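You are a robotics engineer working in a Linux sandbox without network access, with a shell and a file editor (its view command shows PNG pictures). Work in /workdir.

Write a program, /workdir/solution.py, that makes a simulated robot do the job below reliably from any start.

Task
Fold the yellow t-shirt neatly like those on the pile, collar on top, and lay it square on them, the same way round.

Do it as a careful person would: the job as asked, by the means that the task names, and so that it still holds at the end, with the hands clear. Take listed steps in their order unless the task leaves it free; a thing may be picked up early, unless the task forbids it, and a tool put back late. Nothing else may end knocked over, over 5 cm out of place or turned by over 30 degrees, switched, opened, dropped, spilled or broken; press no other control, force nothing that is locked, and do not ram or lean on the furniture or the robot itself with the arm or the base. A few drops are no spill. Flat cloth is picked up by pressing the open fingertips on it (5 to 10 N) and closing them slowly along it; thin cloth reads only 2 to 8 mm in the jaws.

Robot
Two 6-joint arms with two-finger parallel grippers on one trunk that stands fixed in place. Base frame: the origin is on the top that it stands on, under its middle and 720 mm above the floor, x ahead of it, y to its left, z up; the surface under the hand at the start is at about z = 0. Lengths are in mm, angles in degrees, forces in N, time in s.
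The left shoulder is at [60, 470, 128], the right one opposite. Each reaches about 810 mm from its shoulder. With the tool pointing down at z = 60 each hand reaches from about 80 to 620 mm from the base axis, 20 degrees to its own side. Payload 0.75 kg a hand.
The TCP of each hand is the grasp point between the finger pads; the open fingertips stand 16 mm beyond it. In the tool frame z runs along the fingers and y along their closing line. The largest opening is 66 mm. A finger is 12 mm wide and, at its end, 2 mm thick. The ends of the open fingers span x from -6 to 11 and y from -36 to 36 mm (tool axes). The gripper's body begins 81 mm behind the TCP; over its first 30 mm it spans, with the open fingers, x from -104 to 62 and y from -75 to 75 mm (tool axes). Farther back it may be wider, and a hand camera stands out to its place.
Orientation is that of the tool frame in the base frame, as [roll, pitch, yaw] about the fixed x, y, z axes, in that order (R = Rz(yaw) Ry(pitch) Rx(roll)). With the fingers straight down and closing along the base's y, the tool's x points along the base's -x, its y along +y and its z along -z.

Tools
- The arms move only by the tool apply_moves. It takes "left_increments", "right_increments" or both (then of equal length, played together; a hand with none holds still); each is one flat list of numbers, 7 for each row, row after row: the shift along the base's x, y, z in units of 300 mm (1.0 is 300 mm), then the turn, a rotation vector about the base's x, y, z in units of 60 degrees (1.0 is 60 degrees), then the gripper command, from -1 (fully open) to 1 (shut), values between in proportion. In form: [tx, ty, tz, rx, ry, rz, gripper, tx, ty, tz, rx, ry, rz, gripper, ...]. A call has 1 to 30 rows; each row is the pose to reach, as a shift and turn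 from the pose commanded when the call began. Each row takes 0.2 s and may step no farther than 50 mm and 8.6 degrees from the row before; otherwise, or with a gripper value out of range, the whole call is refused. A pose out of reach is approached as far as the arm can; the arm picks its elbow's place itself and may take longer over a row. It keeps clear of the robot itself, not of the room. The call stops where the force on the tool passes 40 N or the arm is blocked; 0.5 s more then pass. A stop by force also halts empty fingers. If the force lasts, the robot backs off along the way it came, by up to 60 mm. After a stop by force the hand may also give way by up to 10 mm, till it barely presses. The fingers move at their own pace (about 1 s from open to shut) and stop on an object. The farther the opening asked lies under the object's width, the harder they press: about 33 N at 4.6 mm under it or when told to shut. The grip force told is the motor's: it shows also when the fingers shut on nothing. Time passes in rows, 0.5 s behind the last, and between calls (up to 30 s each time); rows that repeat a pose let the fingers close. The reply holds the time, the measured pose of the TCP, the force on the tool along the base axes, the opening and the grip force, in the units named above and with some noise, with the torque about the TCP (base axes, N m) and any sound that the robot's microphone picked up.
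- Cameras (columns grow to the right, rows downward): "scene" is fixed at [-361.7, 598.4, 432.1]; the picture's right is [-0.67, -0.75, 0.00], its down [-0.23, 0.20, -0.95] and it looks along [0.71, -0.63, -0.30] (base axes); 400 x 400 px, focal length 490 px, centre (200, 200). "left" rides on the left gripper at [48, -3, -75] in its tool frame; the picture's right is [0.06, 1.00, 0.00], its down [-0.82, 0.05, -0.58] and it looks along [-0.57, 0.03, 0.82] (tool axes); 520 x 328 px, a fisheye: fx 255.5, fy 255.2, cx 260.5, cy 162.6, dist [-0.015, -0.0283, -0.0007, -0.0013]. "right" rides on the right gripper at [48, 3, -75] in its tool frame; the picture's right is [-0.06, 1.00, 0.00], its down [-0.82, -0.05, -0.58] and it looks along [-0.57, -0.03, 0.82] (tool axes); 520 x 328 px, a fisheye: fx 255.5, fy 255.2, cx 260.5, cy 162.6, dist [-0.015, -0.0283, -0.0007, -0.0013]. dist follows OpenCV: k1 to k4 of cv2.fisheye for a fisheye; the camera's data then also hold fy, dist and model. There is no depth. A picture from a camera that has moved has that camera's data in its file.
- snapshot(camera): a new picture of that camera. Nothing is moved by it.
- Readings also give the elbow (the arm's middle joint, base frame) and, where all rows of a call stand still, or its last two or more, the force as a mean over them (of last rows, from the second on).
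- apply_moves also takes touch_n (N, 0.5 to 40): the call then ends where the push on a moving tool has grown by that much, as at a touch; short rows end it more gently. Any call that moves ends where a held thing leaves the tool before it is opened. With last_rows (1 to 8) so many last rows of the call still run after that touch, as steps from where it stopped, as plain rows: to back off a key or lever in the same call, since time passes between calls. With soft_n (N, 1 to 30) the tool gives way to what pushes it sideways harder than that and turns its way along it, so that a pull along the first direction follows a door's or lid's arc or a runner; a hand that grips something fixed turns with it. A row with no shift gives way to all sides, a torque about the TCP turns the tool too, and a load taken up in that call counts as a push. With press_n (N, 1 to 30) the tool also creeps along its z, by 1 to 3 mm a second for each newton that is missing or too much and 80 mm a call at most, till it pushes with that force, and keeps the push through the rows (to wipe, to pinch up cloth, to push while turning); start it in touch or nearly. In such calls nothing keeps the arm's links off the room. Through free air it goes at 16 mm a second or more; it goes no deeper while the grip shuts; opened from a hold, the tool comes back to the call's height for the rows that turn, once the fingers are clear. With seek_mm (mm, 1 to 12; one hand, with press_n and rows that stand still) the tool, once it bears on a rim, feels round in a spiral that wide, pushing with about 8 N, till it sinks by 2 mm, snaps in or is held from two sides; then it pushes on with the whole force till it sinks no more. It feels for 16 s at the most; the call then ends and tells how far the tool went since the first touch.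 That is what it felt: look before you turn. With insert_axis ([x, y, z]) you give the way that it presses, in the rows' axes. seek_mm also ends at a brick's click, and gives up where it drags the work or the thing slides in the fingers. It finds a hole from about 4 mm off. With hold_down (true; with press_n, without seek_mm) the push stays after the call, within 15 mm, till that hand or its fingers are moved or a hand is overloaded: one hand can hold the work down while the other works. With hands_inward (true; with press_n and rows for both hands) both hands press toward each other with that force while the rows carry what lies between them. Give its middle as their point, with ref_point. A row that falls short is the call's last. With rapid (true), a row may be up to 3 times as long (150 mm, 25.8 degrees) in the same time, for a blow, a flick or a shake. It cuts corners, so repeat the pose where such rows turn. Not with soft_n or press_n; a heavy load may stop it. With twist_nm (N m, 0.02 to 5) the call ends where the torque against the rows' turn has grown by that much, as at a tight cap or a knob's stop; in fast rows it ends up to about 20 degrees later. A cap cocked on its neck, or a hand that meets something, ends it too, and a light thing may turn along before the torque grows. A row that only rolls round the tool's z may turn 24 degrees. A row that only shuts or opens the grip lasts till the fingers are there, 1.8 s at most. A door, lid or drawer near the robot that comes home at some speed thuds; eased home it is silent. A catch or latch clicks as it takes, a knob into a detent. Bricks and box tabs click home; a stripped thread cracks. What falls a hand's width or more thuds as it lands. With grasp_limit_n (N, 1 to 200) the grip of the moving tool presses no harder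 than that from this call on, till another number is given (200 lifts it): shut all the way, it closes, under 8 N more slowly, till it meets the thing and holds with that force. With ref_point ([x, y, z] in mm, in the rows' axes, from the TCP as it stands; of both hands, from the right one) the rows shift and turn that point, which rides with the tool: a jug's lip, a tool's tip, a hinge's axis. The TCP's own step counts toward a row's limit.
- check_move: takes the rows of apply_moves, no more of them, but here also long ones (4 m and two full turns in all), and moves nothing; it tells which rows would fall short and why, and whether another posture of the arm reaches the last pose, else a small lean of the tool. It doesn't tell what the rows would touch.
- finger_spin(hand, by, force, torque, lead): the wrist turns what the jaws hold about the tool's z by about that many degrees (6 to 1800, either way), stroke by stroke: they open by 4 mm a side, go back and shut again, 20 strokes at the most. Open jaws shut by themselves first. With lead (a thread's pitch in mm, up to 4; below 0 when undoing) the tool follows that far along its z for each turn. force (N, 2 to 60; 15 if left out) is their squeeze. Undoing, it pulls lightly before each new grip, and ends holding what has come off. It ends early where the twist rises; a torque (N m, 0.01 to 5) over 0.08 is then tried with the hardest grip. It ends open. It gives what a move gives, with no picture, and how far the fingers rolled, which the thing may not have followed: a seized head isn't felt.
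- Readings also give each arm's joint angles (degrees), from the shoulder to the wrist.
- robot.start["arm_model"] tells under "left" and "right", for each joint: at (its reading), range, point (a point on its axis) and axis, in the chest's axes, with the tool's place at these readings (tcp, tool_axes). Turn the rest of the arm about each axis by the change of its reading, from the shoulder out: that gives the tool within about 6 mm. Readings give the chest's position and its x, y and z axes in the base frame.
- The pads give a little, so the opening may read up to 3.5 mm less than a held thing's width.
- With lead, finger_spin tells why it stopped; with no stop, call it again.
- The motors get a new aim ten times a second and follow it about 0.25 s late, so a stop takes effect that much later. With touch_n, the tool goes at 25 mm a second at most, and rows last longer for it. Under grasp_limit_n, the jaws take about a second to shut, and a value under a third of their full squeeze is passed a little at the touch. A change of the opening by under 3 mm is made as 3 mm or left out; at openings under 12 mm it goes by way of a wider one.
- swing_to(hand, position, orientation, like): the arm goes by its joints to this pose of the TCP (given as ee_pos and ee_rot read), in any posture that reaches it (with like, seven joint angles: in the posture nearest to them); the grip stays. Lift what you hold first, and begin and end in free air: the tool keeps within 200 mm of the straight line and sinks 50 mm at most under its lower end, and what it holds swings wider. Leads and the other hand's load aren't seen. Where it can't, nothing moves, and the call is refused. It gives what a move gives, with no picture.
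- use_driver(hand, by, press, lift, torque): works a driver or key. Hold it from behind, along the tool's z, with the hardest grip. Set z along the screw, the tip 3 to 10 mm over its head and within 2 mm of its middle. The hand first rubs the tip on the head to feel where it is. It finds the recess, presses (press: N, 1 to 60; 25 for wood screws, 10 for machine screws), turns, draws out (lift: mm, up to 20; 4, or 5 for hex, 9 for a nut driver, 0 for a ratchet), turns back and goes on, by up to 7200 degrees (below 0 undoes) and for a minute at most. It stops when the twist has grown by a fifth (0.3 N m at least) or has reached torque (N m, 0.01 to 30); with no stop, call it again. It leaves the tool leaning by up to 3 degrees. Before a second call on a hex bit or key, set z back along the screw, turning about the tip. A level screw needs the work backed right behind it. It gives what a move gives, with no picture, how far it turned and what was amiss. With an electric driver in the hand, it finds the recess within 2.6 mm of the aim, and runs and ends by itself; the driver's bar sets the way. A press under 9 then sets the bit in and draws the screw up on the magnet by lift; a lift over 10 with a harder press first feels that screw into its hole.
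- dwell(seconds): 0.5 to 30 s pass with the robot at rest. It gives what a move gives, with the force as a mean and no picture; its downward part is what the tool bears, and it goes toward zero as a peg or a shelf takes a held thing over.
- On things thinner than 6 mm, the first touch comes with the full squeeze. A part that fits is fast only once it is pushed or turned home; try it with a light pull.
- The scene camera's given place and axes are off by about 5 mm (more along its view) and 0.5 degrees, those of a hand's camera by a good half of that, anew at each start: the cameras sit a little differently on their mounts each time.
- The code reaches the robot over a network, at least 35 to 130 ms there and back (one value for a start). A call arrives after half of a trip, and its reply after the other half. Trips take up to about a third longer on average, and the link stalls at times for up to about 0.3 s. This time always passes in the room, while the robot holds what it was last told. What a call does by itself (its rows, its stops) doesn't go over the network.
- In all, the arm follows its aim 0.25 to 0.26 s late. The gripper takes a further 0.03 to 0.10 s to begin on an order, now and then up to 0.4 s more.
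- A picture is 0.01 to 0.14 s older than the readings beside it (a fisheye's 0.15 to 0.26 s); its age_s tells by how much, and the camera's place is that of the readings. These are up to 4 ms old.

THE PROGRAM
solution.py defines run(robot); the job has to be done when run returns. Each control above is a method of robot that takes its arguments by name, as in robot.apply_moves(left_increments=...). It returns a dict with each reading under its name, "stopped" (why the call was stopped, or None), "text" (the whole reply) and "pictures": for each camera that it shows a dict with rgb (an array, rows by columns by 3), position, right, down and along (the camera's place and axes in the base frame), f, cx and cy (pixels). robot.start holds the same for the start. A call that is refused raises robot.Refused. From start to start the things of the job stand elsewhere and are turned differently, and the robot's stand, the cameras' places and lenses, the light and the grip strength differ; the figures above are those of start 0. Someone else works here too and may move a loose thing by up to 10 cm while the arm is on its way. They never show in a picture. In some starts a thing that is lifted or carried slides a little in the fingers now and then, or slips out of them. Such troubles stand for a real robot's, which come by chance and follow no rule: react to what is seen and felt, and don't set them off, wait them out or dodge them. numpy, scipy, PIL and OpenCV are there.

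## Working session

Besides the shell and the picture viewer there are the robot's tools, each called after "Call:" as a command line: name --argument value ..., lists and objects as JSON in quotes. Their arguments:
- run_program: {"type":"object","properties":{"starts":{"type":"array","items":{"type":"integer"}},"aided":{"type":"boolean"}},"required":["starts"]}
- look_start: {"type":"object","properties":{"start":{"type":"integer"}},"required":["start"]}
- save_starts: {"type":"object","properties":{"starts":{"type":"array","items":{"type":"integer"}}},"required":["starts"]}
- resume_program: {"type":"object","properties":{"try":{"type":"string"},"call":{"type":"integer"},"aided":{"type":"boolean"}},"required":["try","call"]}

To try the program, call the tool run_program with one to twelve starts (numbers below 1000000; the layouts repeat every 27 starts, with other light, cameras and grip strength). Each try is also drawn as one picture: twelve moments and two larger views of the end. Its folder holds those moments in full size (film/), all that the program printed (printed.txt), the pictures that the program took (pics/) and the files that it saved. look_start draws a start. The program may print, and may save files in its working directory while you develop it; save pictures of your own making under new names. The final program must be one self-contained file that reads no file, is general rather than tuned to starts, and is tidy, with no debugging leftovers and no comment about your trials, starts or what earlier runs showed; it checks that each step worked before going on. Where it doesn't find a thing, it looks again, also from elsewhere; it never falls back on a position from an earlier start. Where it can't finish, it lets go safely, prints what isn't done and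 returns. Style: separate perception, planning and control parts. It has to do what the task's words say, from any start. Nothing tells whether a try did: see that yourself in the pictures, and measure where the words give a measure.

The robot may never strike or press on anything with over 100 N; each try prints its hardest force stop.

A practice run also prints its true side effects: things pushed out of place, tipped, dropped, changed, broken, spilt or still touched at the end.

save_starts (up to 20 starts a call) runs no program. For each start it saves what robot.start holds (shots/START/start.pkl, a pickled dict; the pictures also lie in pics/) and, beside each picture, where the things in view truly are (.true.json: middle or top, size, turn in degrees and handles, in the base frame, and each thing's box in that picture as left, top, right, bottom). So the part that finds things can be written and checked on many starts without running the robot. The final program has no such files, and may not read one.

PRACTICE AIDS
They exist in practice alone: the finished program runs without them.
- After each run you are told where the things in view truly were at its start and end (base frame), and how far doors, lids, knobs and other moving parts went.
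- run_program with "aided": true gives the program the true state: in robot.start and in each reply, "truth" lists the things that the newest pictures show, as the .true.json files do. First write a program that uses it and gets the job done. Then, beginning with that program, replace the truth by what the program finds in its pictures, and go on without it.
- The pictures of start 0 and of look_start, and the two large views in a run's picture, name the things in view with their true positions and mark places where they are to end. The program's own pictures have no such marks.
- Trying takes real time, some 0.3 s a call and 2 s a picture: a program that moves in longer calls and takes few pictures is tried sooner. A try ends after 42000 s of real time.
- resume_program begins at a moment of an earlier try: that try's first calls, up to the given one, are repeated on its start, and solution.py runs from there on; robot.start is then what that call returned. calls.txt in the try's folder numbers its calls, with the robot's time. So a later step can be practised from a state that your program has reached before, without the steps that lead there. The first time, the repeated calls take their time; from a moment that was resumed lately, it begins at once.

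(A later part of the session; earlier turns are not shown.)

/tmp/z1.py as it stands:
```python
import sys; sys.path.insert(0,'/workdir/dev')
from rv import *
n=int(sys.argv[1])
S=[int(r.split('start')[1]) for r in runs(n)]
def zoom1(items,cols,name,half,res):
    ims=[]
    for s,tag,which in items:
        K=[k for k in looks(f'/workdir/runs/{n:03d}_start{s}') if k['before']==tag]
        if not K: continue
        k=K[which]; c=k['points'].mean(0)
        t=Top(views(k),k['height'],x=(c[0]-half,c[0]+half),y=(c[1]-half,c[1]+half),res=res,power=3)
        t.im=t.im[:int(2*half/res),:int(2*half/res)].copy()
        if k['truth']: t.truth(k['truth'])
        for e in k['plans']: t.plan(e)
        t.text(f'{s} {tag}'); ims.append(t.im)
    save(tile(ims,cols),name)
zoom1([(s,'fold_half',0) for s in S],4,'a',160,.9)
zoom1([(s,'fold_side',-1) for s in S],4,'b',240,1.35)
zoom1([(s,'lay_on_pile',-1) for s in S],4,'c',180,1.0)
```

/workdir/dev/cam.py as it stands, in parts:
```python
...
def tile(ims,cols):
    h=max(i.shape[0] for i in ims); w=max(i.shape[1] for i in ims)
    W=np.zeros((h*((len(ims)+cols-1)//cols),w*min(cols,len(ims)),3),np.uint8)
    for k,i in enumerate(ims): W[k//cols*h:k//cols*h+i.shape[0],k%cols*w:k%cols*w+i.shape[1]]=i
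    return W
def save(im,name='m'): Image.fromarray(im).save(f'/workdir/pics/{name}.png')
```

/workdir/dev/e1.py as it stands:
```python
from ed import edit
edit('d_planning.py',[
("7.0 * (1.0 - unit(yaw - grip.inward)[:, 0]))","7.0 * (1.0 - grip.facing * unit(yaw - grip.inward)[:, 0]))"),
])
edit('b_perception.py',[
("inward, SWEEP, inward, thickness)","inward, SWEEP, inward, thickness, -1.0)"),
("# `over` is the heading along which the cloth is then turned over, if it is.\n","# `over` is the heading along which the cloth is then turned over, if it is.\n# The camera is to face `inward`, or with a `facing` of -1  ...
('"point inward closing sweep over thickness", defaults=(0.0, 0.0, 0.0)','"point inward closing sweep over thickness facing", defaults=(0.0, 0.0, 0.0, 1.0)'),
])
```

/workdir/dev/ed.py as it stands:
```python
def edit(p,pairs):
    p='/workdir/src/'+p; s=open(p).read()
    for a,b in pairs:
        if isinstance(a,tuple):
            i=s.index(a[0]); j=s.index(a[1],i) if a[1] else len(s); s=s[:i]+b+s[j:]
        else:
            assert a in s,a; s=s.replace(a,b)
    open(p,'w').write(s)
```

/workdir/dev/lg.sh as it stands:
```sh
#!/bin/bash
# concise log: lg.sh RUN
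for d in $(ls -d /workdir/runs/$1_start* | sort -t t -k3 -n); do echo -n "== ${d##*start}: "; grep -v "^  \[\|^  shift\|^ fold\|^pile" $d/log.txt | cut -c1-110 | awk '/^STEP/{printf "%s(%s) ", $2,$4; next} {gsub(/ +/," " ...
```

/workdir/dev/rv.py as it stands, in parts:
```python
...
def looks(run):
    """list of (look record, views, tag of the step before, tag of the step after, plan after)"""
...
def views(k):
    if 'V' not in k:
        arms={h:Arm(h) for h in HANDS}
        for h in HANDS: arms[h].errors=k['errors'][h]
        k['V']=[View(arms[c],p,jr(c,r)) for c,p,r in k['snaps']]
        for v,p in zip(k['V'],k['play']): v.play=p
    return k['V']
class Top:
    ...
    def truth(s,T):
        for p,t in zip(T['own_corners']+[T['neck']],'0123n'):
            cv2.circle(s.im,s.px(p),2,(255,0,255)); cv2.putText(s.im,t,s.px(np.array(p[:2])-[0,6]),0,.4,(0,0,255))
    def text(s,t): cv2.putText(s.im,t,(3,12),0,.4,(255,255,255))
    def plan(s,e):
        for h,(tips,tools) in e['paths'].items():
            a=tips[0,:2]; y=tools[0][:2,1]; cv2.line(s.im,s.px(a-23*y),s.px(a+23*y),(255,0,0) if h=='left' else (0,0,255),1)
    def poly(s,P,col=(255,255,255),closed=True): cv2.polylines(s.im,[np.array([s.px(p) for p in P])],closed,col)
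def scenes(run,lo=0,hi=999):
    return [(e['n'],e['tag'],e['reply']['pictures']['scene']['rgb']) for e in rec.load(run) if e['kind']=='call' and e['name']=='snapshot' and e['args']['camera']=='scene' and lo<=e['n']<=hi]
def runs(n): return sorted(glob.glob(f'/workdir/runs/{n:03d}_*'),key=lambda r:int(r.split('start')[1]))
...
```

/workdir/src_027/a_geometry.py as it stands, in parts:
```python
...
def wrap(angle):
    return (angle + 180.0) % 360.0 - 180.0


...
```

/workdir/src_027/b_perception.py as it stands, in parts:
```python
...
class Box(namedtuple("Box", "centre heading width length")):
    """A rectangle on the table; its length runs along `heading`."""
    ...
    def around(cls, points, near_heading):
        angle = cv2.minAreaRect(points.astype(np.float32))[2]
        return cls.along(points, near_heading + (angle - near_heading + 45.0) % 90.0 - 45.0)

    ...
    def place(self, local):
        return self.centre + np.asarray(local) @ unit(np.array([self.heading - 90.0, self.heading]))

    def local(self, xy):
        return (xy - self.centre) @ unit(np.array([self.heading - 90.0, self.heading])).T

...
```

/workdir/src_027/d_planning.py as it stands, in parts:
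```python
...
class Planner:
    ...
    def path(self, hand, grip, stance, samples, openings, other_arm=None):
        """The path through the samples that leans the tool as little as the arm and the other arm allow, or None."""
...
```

Call:
run_program --starts '[0,3,5,6,7,9,12,14,17,19,22,24]' --aided true

```text
start 0: the program ran to its end; ended at 197 s after 145 calls; force stops 0; side effects: none; picture: runs/027_start0/film.png
truly, at the start (base frame, mm): yellow t-shirt middle [143.0, 121.0, 22.0], its own corners (two of the hem, then the upper outer ends) [[96.0, 91.0, 3.0], [146.0, 127.0, 2.0], [184.0, 64.0, 1.0], [84.0, 229.0, 1.0]], the middle of its top edge [184.0, 162.0, 2.0], 22% lying open; folded t-shirt middle [153.0, -220.0, 31.0], turned -62.0 degrees; folded t-shirt middle [155.0, -232.0, 10.0], turned -65.0 degrees
truly, at the end (base frame, mm): yellow t-shirt middle [367.0, 95.0, 5.0], its own corners (two of the hem, then the upper outer ends) [[567.0, -35.0, 11.0], [346.0, -149.0, 9.0], [116.0, 93.0, 1.0], [433.0, 276.0, 15.0]], the middle of its top edge [291.0, 280.0, 2.0], 92% lying open

start 3: the program ran to its end; ended at 197 s after 144 calls; force stops 0; side effects: none; picture: runs/027_start3/film.png
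truly, at the start (base frame, mm): yellow t-shirt middle [204.0, 82.0, 22.0], its own corners (two of the hem, then the upper outer ends) [[154.0, 58.0, 3.0], [208.0, 88.0, 2.0], [238.0, 20.0, 1.0], [158.0, 196.0, 1.0]], the middle of its top edge [249.0, 117.0, 2.0], 22% lying open; folded t-shirt middle [142.0, -238.0, 31.0], turned -72.0 degrees; folded t-shirt middle [145.0, -242.0, 10.0], turned -75.0 degrees
truly, at the end (base frame, mm): yellow t-shirt middle [368.0, 86.0, 6.0], its own corners (two of the hem, then the upper outer ends) [[565.0, -15.0, 19.0], [353.0, -128.0, 11.0], [123.0, 69.0, 6.0], [463.0, 276.0, 37.0]], the middle of its top edge [282.0, 260.0, 6.0], 86% lying open

start 5: the program ran to its end; ended at 218 s after 146 calls; force stops 0; side effects: none; picture: runs/027_start5/film.png
truly, at the start (base frame, mm): yellow t-shirt middle [55.0, 201.0, 22.0], its own corners (two of the hem, then the upper outer ends) [[0.0, 188.0, 3.0], [60.0, 205.0, 2.0], [75.0, 133.0, 1.0], [34.0, 322.0, 2.0]], the middle of its top edge [107.0, 226.0, 2.0], 22% lying open
truly, at the end (base frame, mm): yellow t-shirt middle [361.0, 51.0, 5.0], its own corners (two of the hem, then the upper outer ends) [[533.0, -68.0, 39.0], [308.0, -153.0, 25.0], [98.0, 79.0, 3.0], [548.0, 230.0, 6.0]], the middle of its top edge [300.0, 239.0, 3.0], 89% lying open
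truly, parts that move: spice box lid flap turns from 90 (shut) to 0 (open) degrees: 0 at the start, 0 to 0 on the way, 0 at the end; spice box lid turns from 90 (shut) to 0 (open) degrees: 0 at the start, 0 to 0 on the way, 0 at the end; spice box back wall turns from 90 (shut) to 0 (open) degrees: -0 at the start, -0 to -0 on the way, -0 at the end

start 6: the program ran to its end; ended at 209 s after 154 calls; force stops 0; side effects: none; picture: runs/027_start6/film.png
truly, at the start (base frame, mm): yellow t-shirt middle [152.0, 171.0, 22.0], its own corners (two of the hem, then the upper outer ends) [[103.0, 145.0, 3.0], [156.0, 177.0, 2.0], [188.0, 110.0, 1.0], [103.0, 284.0, 2.0]], the middle of its top edge [197.0, 208.0, 2.0], 22% lying open; folded t-shirt middle [144.0, -160.0, 31.0], turned -93.0 degrees; folded t-shirt middle [142.0, -171.0, 10.0], turned -96.0 degrees
truly, at the end (base frame, mm): yellow t-shirt middle [380.0, 90.0, 6.0], its own corners (two of the hem, then the upper outer ends) [[582.0, -38.0, 18.0], [355.0, -154.0, 14.0], [144.0, 81.0, 11.0], [471.0, 278.0, 25.0]], the middle of its top edge [306.0, 267.0, 4.0], 90% lying open
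truly, parts that move: spice box left lid wing turns from 90 (shut) to 0 (open) degrees: 0 at the start, 0 to 0 on the way, 0 at the end; spice box left back ear turns from 90 (shut) to 0 (open) degrees: 0 at the start, 0 to 0 on the way, 0 at the end

start 7: the program ran to its end; ended at 339 s after 298 calls; force stops 0; side effects: none; picture: runs/027_start7/film.png
truly, at the start (base frame, mm): yellow t-shirt middle [223.0, 11.0, 22.0], its own corners (two of the hem, then the upper outer ends) [[172.0, -11.0, 3.0], [228.0, 16.0, 2.0], [254.0, -53.0, 1.0], [183.0, 127.0, 2.0]], the middle of its top edge [270.0, 44.0, 2.0], 22% lying open; folded t-shirt middle [96.0, -243.0, 31.0], turned -93.0 degrees; folded t-shirt middle [94.0, -254.0, 10.0], turned -96.0 degrees
truly, at the end (base frame, mm): yellow t-shirt middle [88.0, -245.0, 56.0], its own corners (two of the hem, then the upper outer ends) [[170.0, -217.0, 45.0], [154.0, -316.0, 45.0], [93.0, -259.0, 56.0], [50.0, -221.0, 50.0]], the middle of its top edge [207.0, -234.0, 43.0], 29% lying open; folded t-shirt middle [96.0, -243.0, 31.0], turned -93.0 degrees; folded t-shirt middle [94.0, -254.0, 10.0], turned -96.0 degrees

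start 9: the program ran to its end; ended at 330 s after 285 calls; force stops 0; side effects: none; picture: runs/027_start9/film.png
truly, at the start (base frame, mm): yellow t-shirt middle [170.0, 194.0, 22.0], its own corners (two of the hem, then the upper outer ends) [[114.0, 193.0, 3.0], [176.0, 198.0, 2.0], [175.0, 124.0, 1.0], [175.0, 317.0, 1.0]], the middle of its top edge [226.0, 208.0, 2.0], 22% lying open; folded t-shirt middle [155.0, -223.0, 31.0], turned -101.0 degrees; folded t-shirt middle [151.0, -235.0, 10.0], turned -104.0 degrees
truly, at the end (base frame, mm): yellow t-shirt middle [148.0, -220.0, 57.0], its own corners (two of the hem, then the upper outer ends) [[241.0, -188.0, 44.0], [216.0, -315.0, 50.0], [149.0, -298.0, 54.0], [136.0, -199.0, 46.0]], the middle of its top edge [260.0, -234.0, 43.0], 27% lying open; folded t-shirt middle [155.0, -223.0, 31.0], turned -101.0 degrees; folded t-shirt middle [151.0, -235.0, 10.0], turned -104.0 degrees
truly, parts that move: spice box left lid wing turns from 90 (shut) to 0 (open) degrees: 0 at the start, 0 to 0 on the way, 0 at the end; spice box left back ear turns from 90 (shut) to 0 (open) degrees: 0 at the start, 0 to 0 on the way, 0 at the end

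start 12: the program ran to its end; ended at 338 s after 285 calls; force stops 0; side effects: none; picture: runs/027_start12/film.png
truly, at the start (base frame, mm): yellow t-shirt middle [182.0, 72.0, 22.0], its own corners (two of the hem, then the upper outer ends) [[136.0, 42.0, 3.0], [186.0, 78.0, 2.0], [224.0, 16.0, 1.0], [122.0, 179.0, 2.0]], the middle of its top edge [223.0, 114.0, 2.0], 22% lying open; folded t-shirt middle [153.0, -246.0, 31.0], turned -99.0 degrees; folded t-shirt middle [150.0, -260.0, 10.0], turned -102.0 degrees
truly, at the end (base frame, mm): yellow t-shirt middle [149.0, -243.0, 56.0], its own corners (two of the hem, then the upper outer ends) [[257.0, -204.0, 43.0], [222.0, -303.0, 49.0], [153.0, -300.0, 49.0], [156.0, -175.0, 51.0]], the middle of its top edge [271.0, -252.0, 42.0], 28% lying open; folded t-shirt middle [153.0, -246.0, 31.0], turned -99.0 degrees; folded t-shirt middle [150.0, -260.0, 10.0], turned -102.0 degrees

start 14: the program ran to its end; ended at 214 s after 132 calls; force stops 0; side effects: none; picture: runs/027_start14/film.png
truly, at the start (base frame, mm): yellow t-shirt middle [41.0, 182.0, 22.0], its own corners (two of the hem, then the upper outer ends) [[-14.0, 182.0, 3.0], [48.0, 186.0, 2.0], [46.0, 112.0, 1.0], [49.0, 305.0, 2.0]], the middle of its top edge [98.0, 195.0, 2.0], 22% lying open
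truly, at the end (base frame, mm): yellow t-shirt middle [286.0, 1.0, 5.0], its own corners (two of the hem, then the upper outer ends) [[418.0, -186.0, 18.0], [171.0, -194.0, 23.0], [67.0, 79.0, 8.0], [489.0, 128.0, 29.0]], the middle of its top edge [284.0, 202.0, 3.0], 92% lying open

start 17: the program ran to its end; ended at 203 s after 144 calls; force stops 0; side effects: none; picture: runs/027_start17/film.png
truly, at the start (base frame, mm): yellow t-shirt middle [133.0, 101.0, 22.0], its own corners (two of the hem, then the upper outer ends) [[80.0, 84.0, 3.0], [138.0, 106.0, 2.0], [158.0, 35.0, 1.0], [105.0, 221.0, 2.0]], the middle of its top edge [184.0, 129.0, 2.0], 22% lying open; folded t-shirt middle [59.0, -225.0, 31.0], turned -95.0 degrees
truly, at the end (base frame, mm): yellow t-shirt middle [360.0, 83.0, 4.0], its own corners (two of the hem, then the upper outer ends) [[578.0, -32.0, 15.0], [355.0, -127.0, 13.0], [101.0, 60.0, 1.0], [442.0, 285.0, 19.0]], the middle of its top edge [266.0, 253.0, 2.0], 93% lying open
truly, parts that move: spice box lid flap turns from 90 (shut) to 0 (open) degrees: 0 at the start, 0 to 0 on the way, 0 at the end; spice box lid turns from 90 (shut) to 0 (open) degrees: 0 at the start, 0 to 0 on the way, 0 at the end; spice box left lid wing turns from 90 (shut) to 0 (open) degrees: 0 at the start, 0 to 0 on the way, 0 at the end

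start 19: the program ran to its end; ended at 319 s after 285 calls; force stops 0; side effects: none; picture: runs/027_start19/film.png
truly, at the start (base frame, mm): yellow t-shirt middle [229.0, 130.0, 22.0], its own corners (two of the hem, then the upper outer ends) [[175.0, 112.0, 3.0], [233.0, 135.0, 2.0], [254.0, 64.0, 1.0], [198.0, 249.0, 1.0]], the middle of its top edge [278.0, 159.0, 2.0], 22% lying open; folded t-shirt middle [84.0, -214.0, 31.0], turned -87.0 degrees; folded t-shirt middle [85.0, -222.0, 10.0], turned -90.0 degrees
truly, at the end (base frame, mm): yellow t-shirt middle [75.0, -218.0, 62.0], its own corners (two of the hem, then the upper outer ends) [[133.0, -201.0, 43.0], [153.0, -253.0, 48.0], [108.0, -223.0, 48.0], [31.0, -148.0, 49.0]], the middle of its top edge [172.0, -197.0, 43.0], 24% lying open; folded t-shirt middle [85.0, -212.0, 31.0], turned -87.0 degrees; folded t-shirt middle [86.0, -219.0, 10.0], turned -90.0 degrees
truly, parts that move: spice box lid flap turns from 90 (shut) to 0 (open) degrees: 0 at the start, 0 to 0 on the way, 0 at the end; spice box lid turns from 90 (shut) to 0 (open) degrees: 0 at the start, 0 to 0 on the way, 0 at the end; spice box left lid wing turns from 90 (shut) to 0 (open) degrees: 0 at the start, 0 to 0 on the way, 0 at the end; spice box back wall turns from 90 (shut) to 0 (open) degrees: -0 at the start, -0 to -0 on the way, -0 at the end; spice box left back ear turns from 90 (shut) to 0 (open) degrees: 0 at the start, 0 to 0 on the way, 0 at the end

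start 22: the program ran to its end; ended at 190 s after 143 calls; force stops 0; side effects: none; picture: runs/027_start22/film.png
truly, at the start (base frame, mm): yellow t-shirt middle [108.0, 158.0, 22.0], its own corners (two of the hem, then the upper outer ends) [[61.0, 128.0, 3.0], [111.0, 164.0, 2.0], [149.0, 101.0, 1.0], [49.0, 266.0, 1.0]], the middle of its top edge [149.0, 199.0, 2.0], 22% lying open; folded t-shirt middle [70.0, -258.0, 31.0], turned -99.0 degrees; folded t-shirt middle [67.0, -271.0, 10.0], turned -101.0 degrees
truly, at the end (base frame, mm): yellow t-shirt middle [369.0, 95.0, 5.0], its own corners (two of the hem, then the upper outer ends) [[583.0, -24.0, 11.0], [343.0, -146.0, 12.0], [124.0, 109.0, 2.0], [430.0, 269.0, 17.0]], the middle of its top edge [293.0, 276.0, 6.0], 91% lying open
truly, parts that move: spice box lid flap turns from 90 (shut) to 0 (open) degrees: 0 at the start, 0 to 0 on the way, 0 at the end; spice box lid turns from 90 (shut) to 0 (open) degrees: 0 at the start, 0 to 0 on the way, 0 at the end; spice box left lid wing turns from 90 (shut) to 0 (open) degrees: 0 at the start, 0 to 0 on the way, 0 at the end; spice box back wall turns from 90 (shut) to 0 (open) degrees: -0 at the start, -0 to -0 on the way, -0 at the end

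start 24: the program ran to its end; ended at 189 s after 144 calls; force stops 0; side effects: none; picture: runs/027_start24/film.png
truly, at the start (base frame, mm): yellow t-shirt middle [170.0, 23.0, 22.0], its own corners (two of the hem, then the upper outer ends) [[115.0, 15.0, 3.0], [175.0, 27.0, 2.0], [184.0, -46.0, 1.0], [160.0, 145.0, 2.0]], the middle of its top edge [224.0, 43.0, 2.0], 22% lying open; folded t-shirt middle [129.0, -215.0, 31.0], turned -103.0 degrees; folded t-shirt middle [126.0, -226.0, 10.0], turned -105.0 degrees
truly, at the end (base frame, mm): yellow t-shirt middle [338.0, 74.0, 5.0], its own corners (two of the hem, then the upper outer ends) [[561.0, -22.0, 10.0], [338.0, -117.0, 10.0], [101.0, 42.0, 16.0], [399.0, 275.0, 18.0]], the middle of its top edge [235.0, 245.0, 2.0], 88% lying open
truly, parts that move: spice box left lid wing turns from 90 (shut) to 0 (open) degrees: 0 at the start, 0 to 0 on the way, 0 at the end
```

```bash
cd /workdir; dev/lg.sh 027 | cut -c1-330; cat > /tmp/z2.py <<'EOF'
import sys; sys.path.insert(0,'/workdir/dev')
from rv import *
ims=[]
for r in runs(int(sys.argv[1])):
    for k in looks(r):
        if k['before']=='lay_on_pile' and k['height']>30:
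            p=Box(*k['pile']); c=p.centre; t=Top(views(k),k['height'],x=(c[0]-180,c[0]+180),y=(c[1]-180,c[1]+180),res=1.,power=3); t.im=t.im[:360,:360].copy()
            if k['truth']: t.truth(k['truth'])
            b=Box.around(k['points'],p.heading); t.poly(p.place(np.array([[1,1],[1,-1],[-1,-1],[-1,1]])*[p.width/2,p.length/2]))
            t.text(f"{r.split('start')[1]} {p.local(b.centre).round()} {wrap(b.heading-p.heading):.0f} {b.width:.0f}x{b.length:.0f} top {k['truth'] and k['truth']['top_z']}"); ims.append(t.im)
save(tile(ims,4),'c')
EOF
python3 /tmp/z1.py 27; python3 /tmp/z2.py 27
```

```text
== 0: |VARIANT 11.0 3.0 15.0 74.0 0.8 6.0 -1.0| drag(55) lay_by_ends(89) lay_by_hem(111) 
== 3: |VARIANT 8.0 3.0 35.0 62.0 0.8 6.0 -2.2| drag(54) lay_by_ends(87) lay_by_hem(110) 
== 5: |VARIANT 11.0 0.0 35.0 74.0 0.0 6.0 -2.2| drag(54) lay_by_ends(75) lay_by_hem(98) lay_by_hem(133) |SETBACK the shirt is no longer where it was seen| 
== 6: |VARIANT 8.0 3.0 15.0 74.0 0.8 0.0 -2.2| drag(54) lay_by_ends(87) lay_by_hem(121) 
== 7: |VARIANT 8.0 0.0 35.0 62.0 0.8 6.0 -1.0| drag(54) lay_by_ends(87) lay_by_hem(109) fold_side(144) fold_side(174) fold_half(205) | strip [378.8 74.5 119. 190.5 433.9]| lay_on_pile(239) | packet [384.8 70.8 -60.8 204.2 219.3]| |on the pile: [8.2 9.9] [ 0. 226.4 217.4 2.2]| 
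== 9: |VARIANT 8.0 0.0 15.0 74.0 0.0 6.0 -2.2| drag(54) lay_by_ends(87) lay_by_hem(109) fold_side(143) fold_side(173) fold_half(203) | strip [373. 73. 118. 191.2 434.6]| lay_on_pile(238) | packet [389.8 56. -72.8 202.3 217.8]| |on the pile: [3.4 7.2] [ -2.5 199.1 218.5 1.5]| 
== 12: |VARIANT 11.0 0.0 15.0 62.0 0.8 0.0 -2.2| drag(54) lay_by_ends(87) lay_by_hem(109) fold_side(144) fold_side(174) fold_half(205) | strip [380.1 73.6 119.1 200.6 441.4]| lay_on_pile(238) | packet [384.1 68.8 -62.5 201.7 220.6]| |on the pile: [1.8 9.8] [ -0.4 197.3 216.8 -1.1]| 
== 14: |VARIANT 11.0 3.0 15.0 62.0 0.0 6.0 -1.0| drag(54) lay_by_ends(75) lay_by_hem(98) 
== 17: |VARIANT 11.0 3.0 35.0 62.0 0.0 0.0 -2.2| drag(54) lay_by_ends(87) lay_by_hem(109) 
== 19: |VARIANT 8.0 3.0 35.0 74.0 0.0 0.0 -1.0| drag(54) lay_by_ends(87) lay_by_hem(109) fold_side(143) fold_side(173) fold_half(203) | strip [359.5 53.7 115.5 178.6 441.1]| lay_on_pile(238) | packet [378. 37.1 -75.1 188.9 216.4]| |on the pile: [0.2 2.6] [ 5.8 189.5 213.3 2. ]| 
== 22: |VARIANT 11.0 0.0 35.0 74.0 0.8 0.0 -1.0| drag(54) lay_by_ends(87) lay_by_hem(109) 
== 24: |VARIANT 8.0 0.0 15.0 62.0 0.0 0.0 -1.0| drag(54) lay_by_ends(87) lay_by_hem(109) 
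```

View /workdir/pics/c.png

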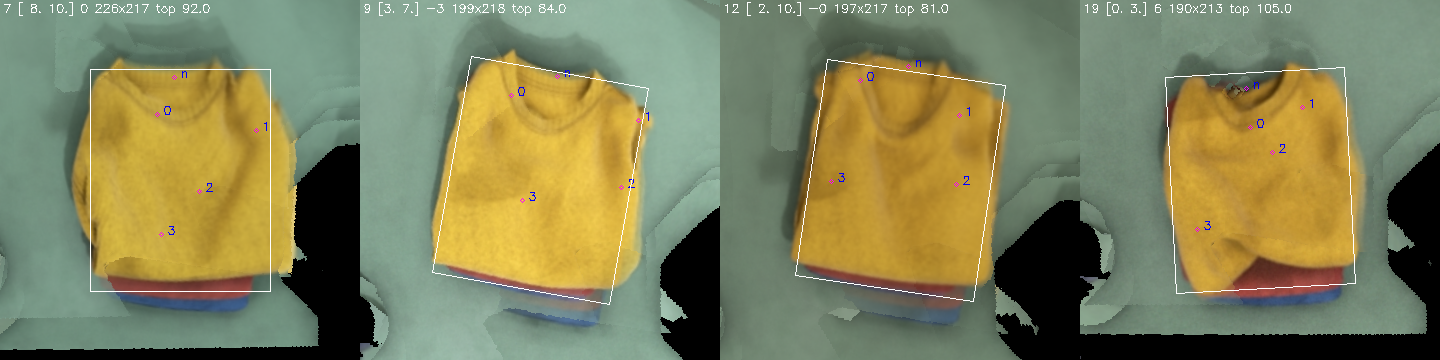

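```bash
cd /workdir; python3 /tmp/e1.py 27 | cut -c1-200; python3 /tmp/f1.py lay_on_pile 27; python3 /tmp/h1.py 27; cat > /tmp/z3.py <<'EOF'
import sys; sys.path.insert(0,'/workdir/dev')
from rv import *
ims=[]
for r in runs(int(sys.argv[1])):
    if len(sys.argv)>2 and int(r.split('start')[1]) not in eval(sys.argv[2]): continue
    K=looks(r); I=[i for i,k in enumerate(K) if k['before']=='lay_on_pile']
    if not I: continue
    h=[i for i,k in enumerate(K[:I[0]]) if k['before']=='fold_side'][-1]
    for k,res in((K[h],1.35),(K[I[0]-1],.85),(K[I[0]],.85)):
        c=(k['points'].max(0)+k['points'].min(0))/2; half=res*178
        t=Top(views(k),k['height'],x=(c[0]-half,c[0]+half),y=(c[1]-half,c[1]+half),res=res,power=4); t.im=t.im[:355,:355].copy()
        if k['truth']: t.truth(k['truth'])
        for e in k['plans']: t.plan(e)
        t.text(r.split('start')[1]); ims.append(t.im)
    s=np.array(scenes(r)[-1][2]); ims.append(cv2.resize(s[120:280,180:340],(355,355),interpolation=cv2.INTER_CUBIC))
save(tile(ims,4),'b')
EOF
python3 /tmp/z3.py 27
```

```text
27/ 7 far1 [  3   3  -1   0  -2  -3  -2  -7 -11] far2 [  2  -1  -4  -4  -7 -10  -9 -15 -20] near [-12 -14 -10  -8  -5  -3  -2  -2  -1] off [92.  99.1] neck [ -3. 195.] [  4. 204.] fit 85.0
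27/ 9 far1 [ -5 -10  -9  -4  -3  -4  -1   1  -1] far2 [ -9 -12  -9  -8  -6  -7  -4  -4  -7] near [-19 -15 -14 -16 -17 -18 -17 -17 -21] off [ 92.1 105.2] neck [  1. 194.] [ -3. 202.] fit 79.0
27/12 far1 [ 7  4  1  4  2  0  0 -3 -4] far2 [  6   2  -1  -3  -5 -10 -12 -16 -19] near [-10 -11 -12  -9  -7  -5  -2   2   3] off [92.8 97.2] neck [ -7. 204.] [  3. 212.] fit 88.0
27/19 far1 [-1 -3 -6 -6 -6 -8 -6 -4 -7] far2 [-37 -34 -29 -26 -21 -16  -9  -8  -7] near [  6   7   2  -2  -4  -8 -11 -16 -19] off [ 92.  106.6] neck [ 18. 181.] [  3. 201.] fit 77.0
[[  0.8  -0.3  -3.   -2.1  -2.3  -3.5  -1.7  -3.8  -5.2]
 [ -3.8  -6.3  -6.5  -5.9  -6.7  -9.7  -9.  -11.3 -13.2]
 [-11.3 -12.5 -10.9  -8.6  -6.   -6.3  -6.8  -8.9 -10.1]]
[[ 6.   5.5  4.9  4.5  3.5  3.   1.5  2.6  4.1]
 [11.5  9.9  6.   3.3  1.4  1.9  2.1  5.9  8.6]
 [ 6.1  3.1  3.1  5.5  2.3  3.3  6.5 11.5 14.6]]
27/ 7 lay_on_pi | l tilt 16 z out/in  1.8  9.9 -> 5.8 moved  36  -9 w6.7 | r tilt  9 z out/in  2.3 10.3 -> 8.7 moved  38  -6 w7.6
27/ 9 lay_on_pi | l tilt 23 z out/in  1.8 10.3 -> 7.9 moved  34  -8 w8.6 | r tilt  8 z out/in -0.4  7.2 -> 5.9 moved  39  -7 w6.1
27/12 lay_on_pi | l tilt 14 z out/in -0.7 10.3 -> 7.4 moved  35  -8 w7.4 | r tilt 11 z out/in  1.2 11.5 -> 8.1 moved  38  -8 w6.1
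27/19 lay_on_pi | l tilt 23 z out/in  3.4 11.6 -> 8.9 moved  34  -9 w6.3 | r tilt 11 z out/in  1.7  9.7 -> 8.0 moved  40  -4 w6.8
/027_start7 drag [-10. 135.] hem edge below top 38 at depth 65: packet [-98. 100.] hem [-86. 100.] mid [-102.  101.] [-84.  97.] neck [ -6. 111.] L 221 strip 433
/027_start9 drag [ -8. 109.] hem edge below top 34 at depth 65: packet [-85. 115.] hem [-72. 112.] mid [-95. 104.] [-69. 114.] neck [ 16. 104.] L 237 strip 435
027_start12 drag [  0. 126.] hem edge below top 29 at depth 65: packet [-101.  100.] hem [-106.   92.] mid [-97.  98.] [-102.   89.] neck [ -9. 112.] L 221 strip 434
027_start19 drag [-14. 106.] hem edge below top 26 at depth 65: packet [-86. 105.] hem [-66. 111.] mid [-95.  96.] [-64. 113.] neck [ -4. 107.] L 232 strip 441
```

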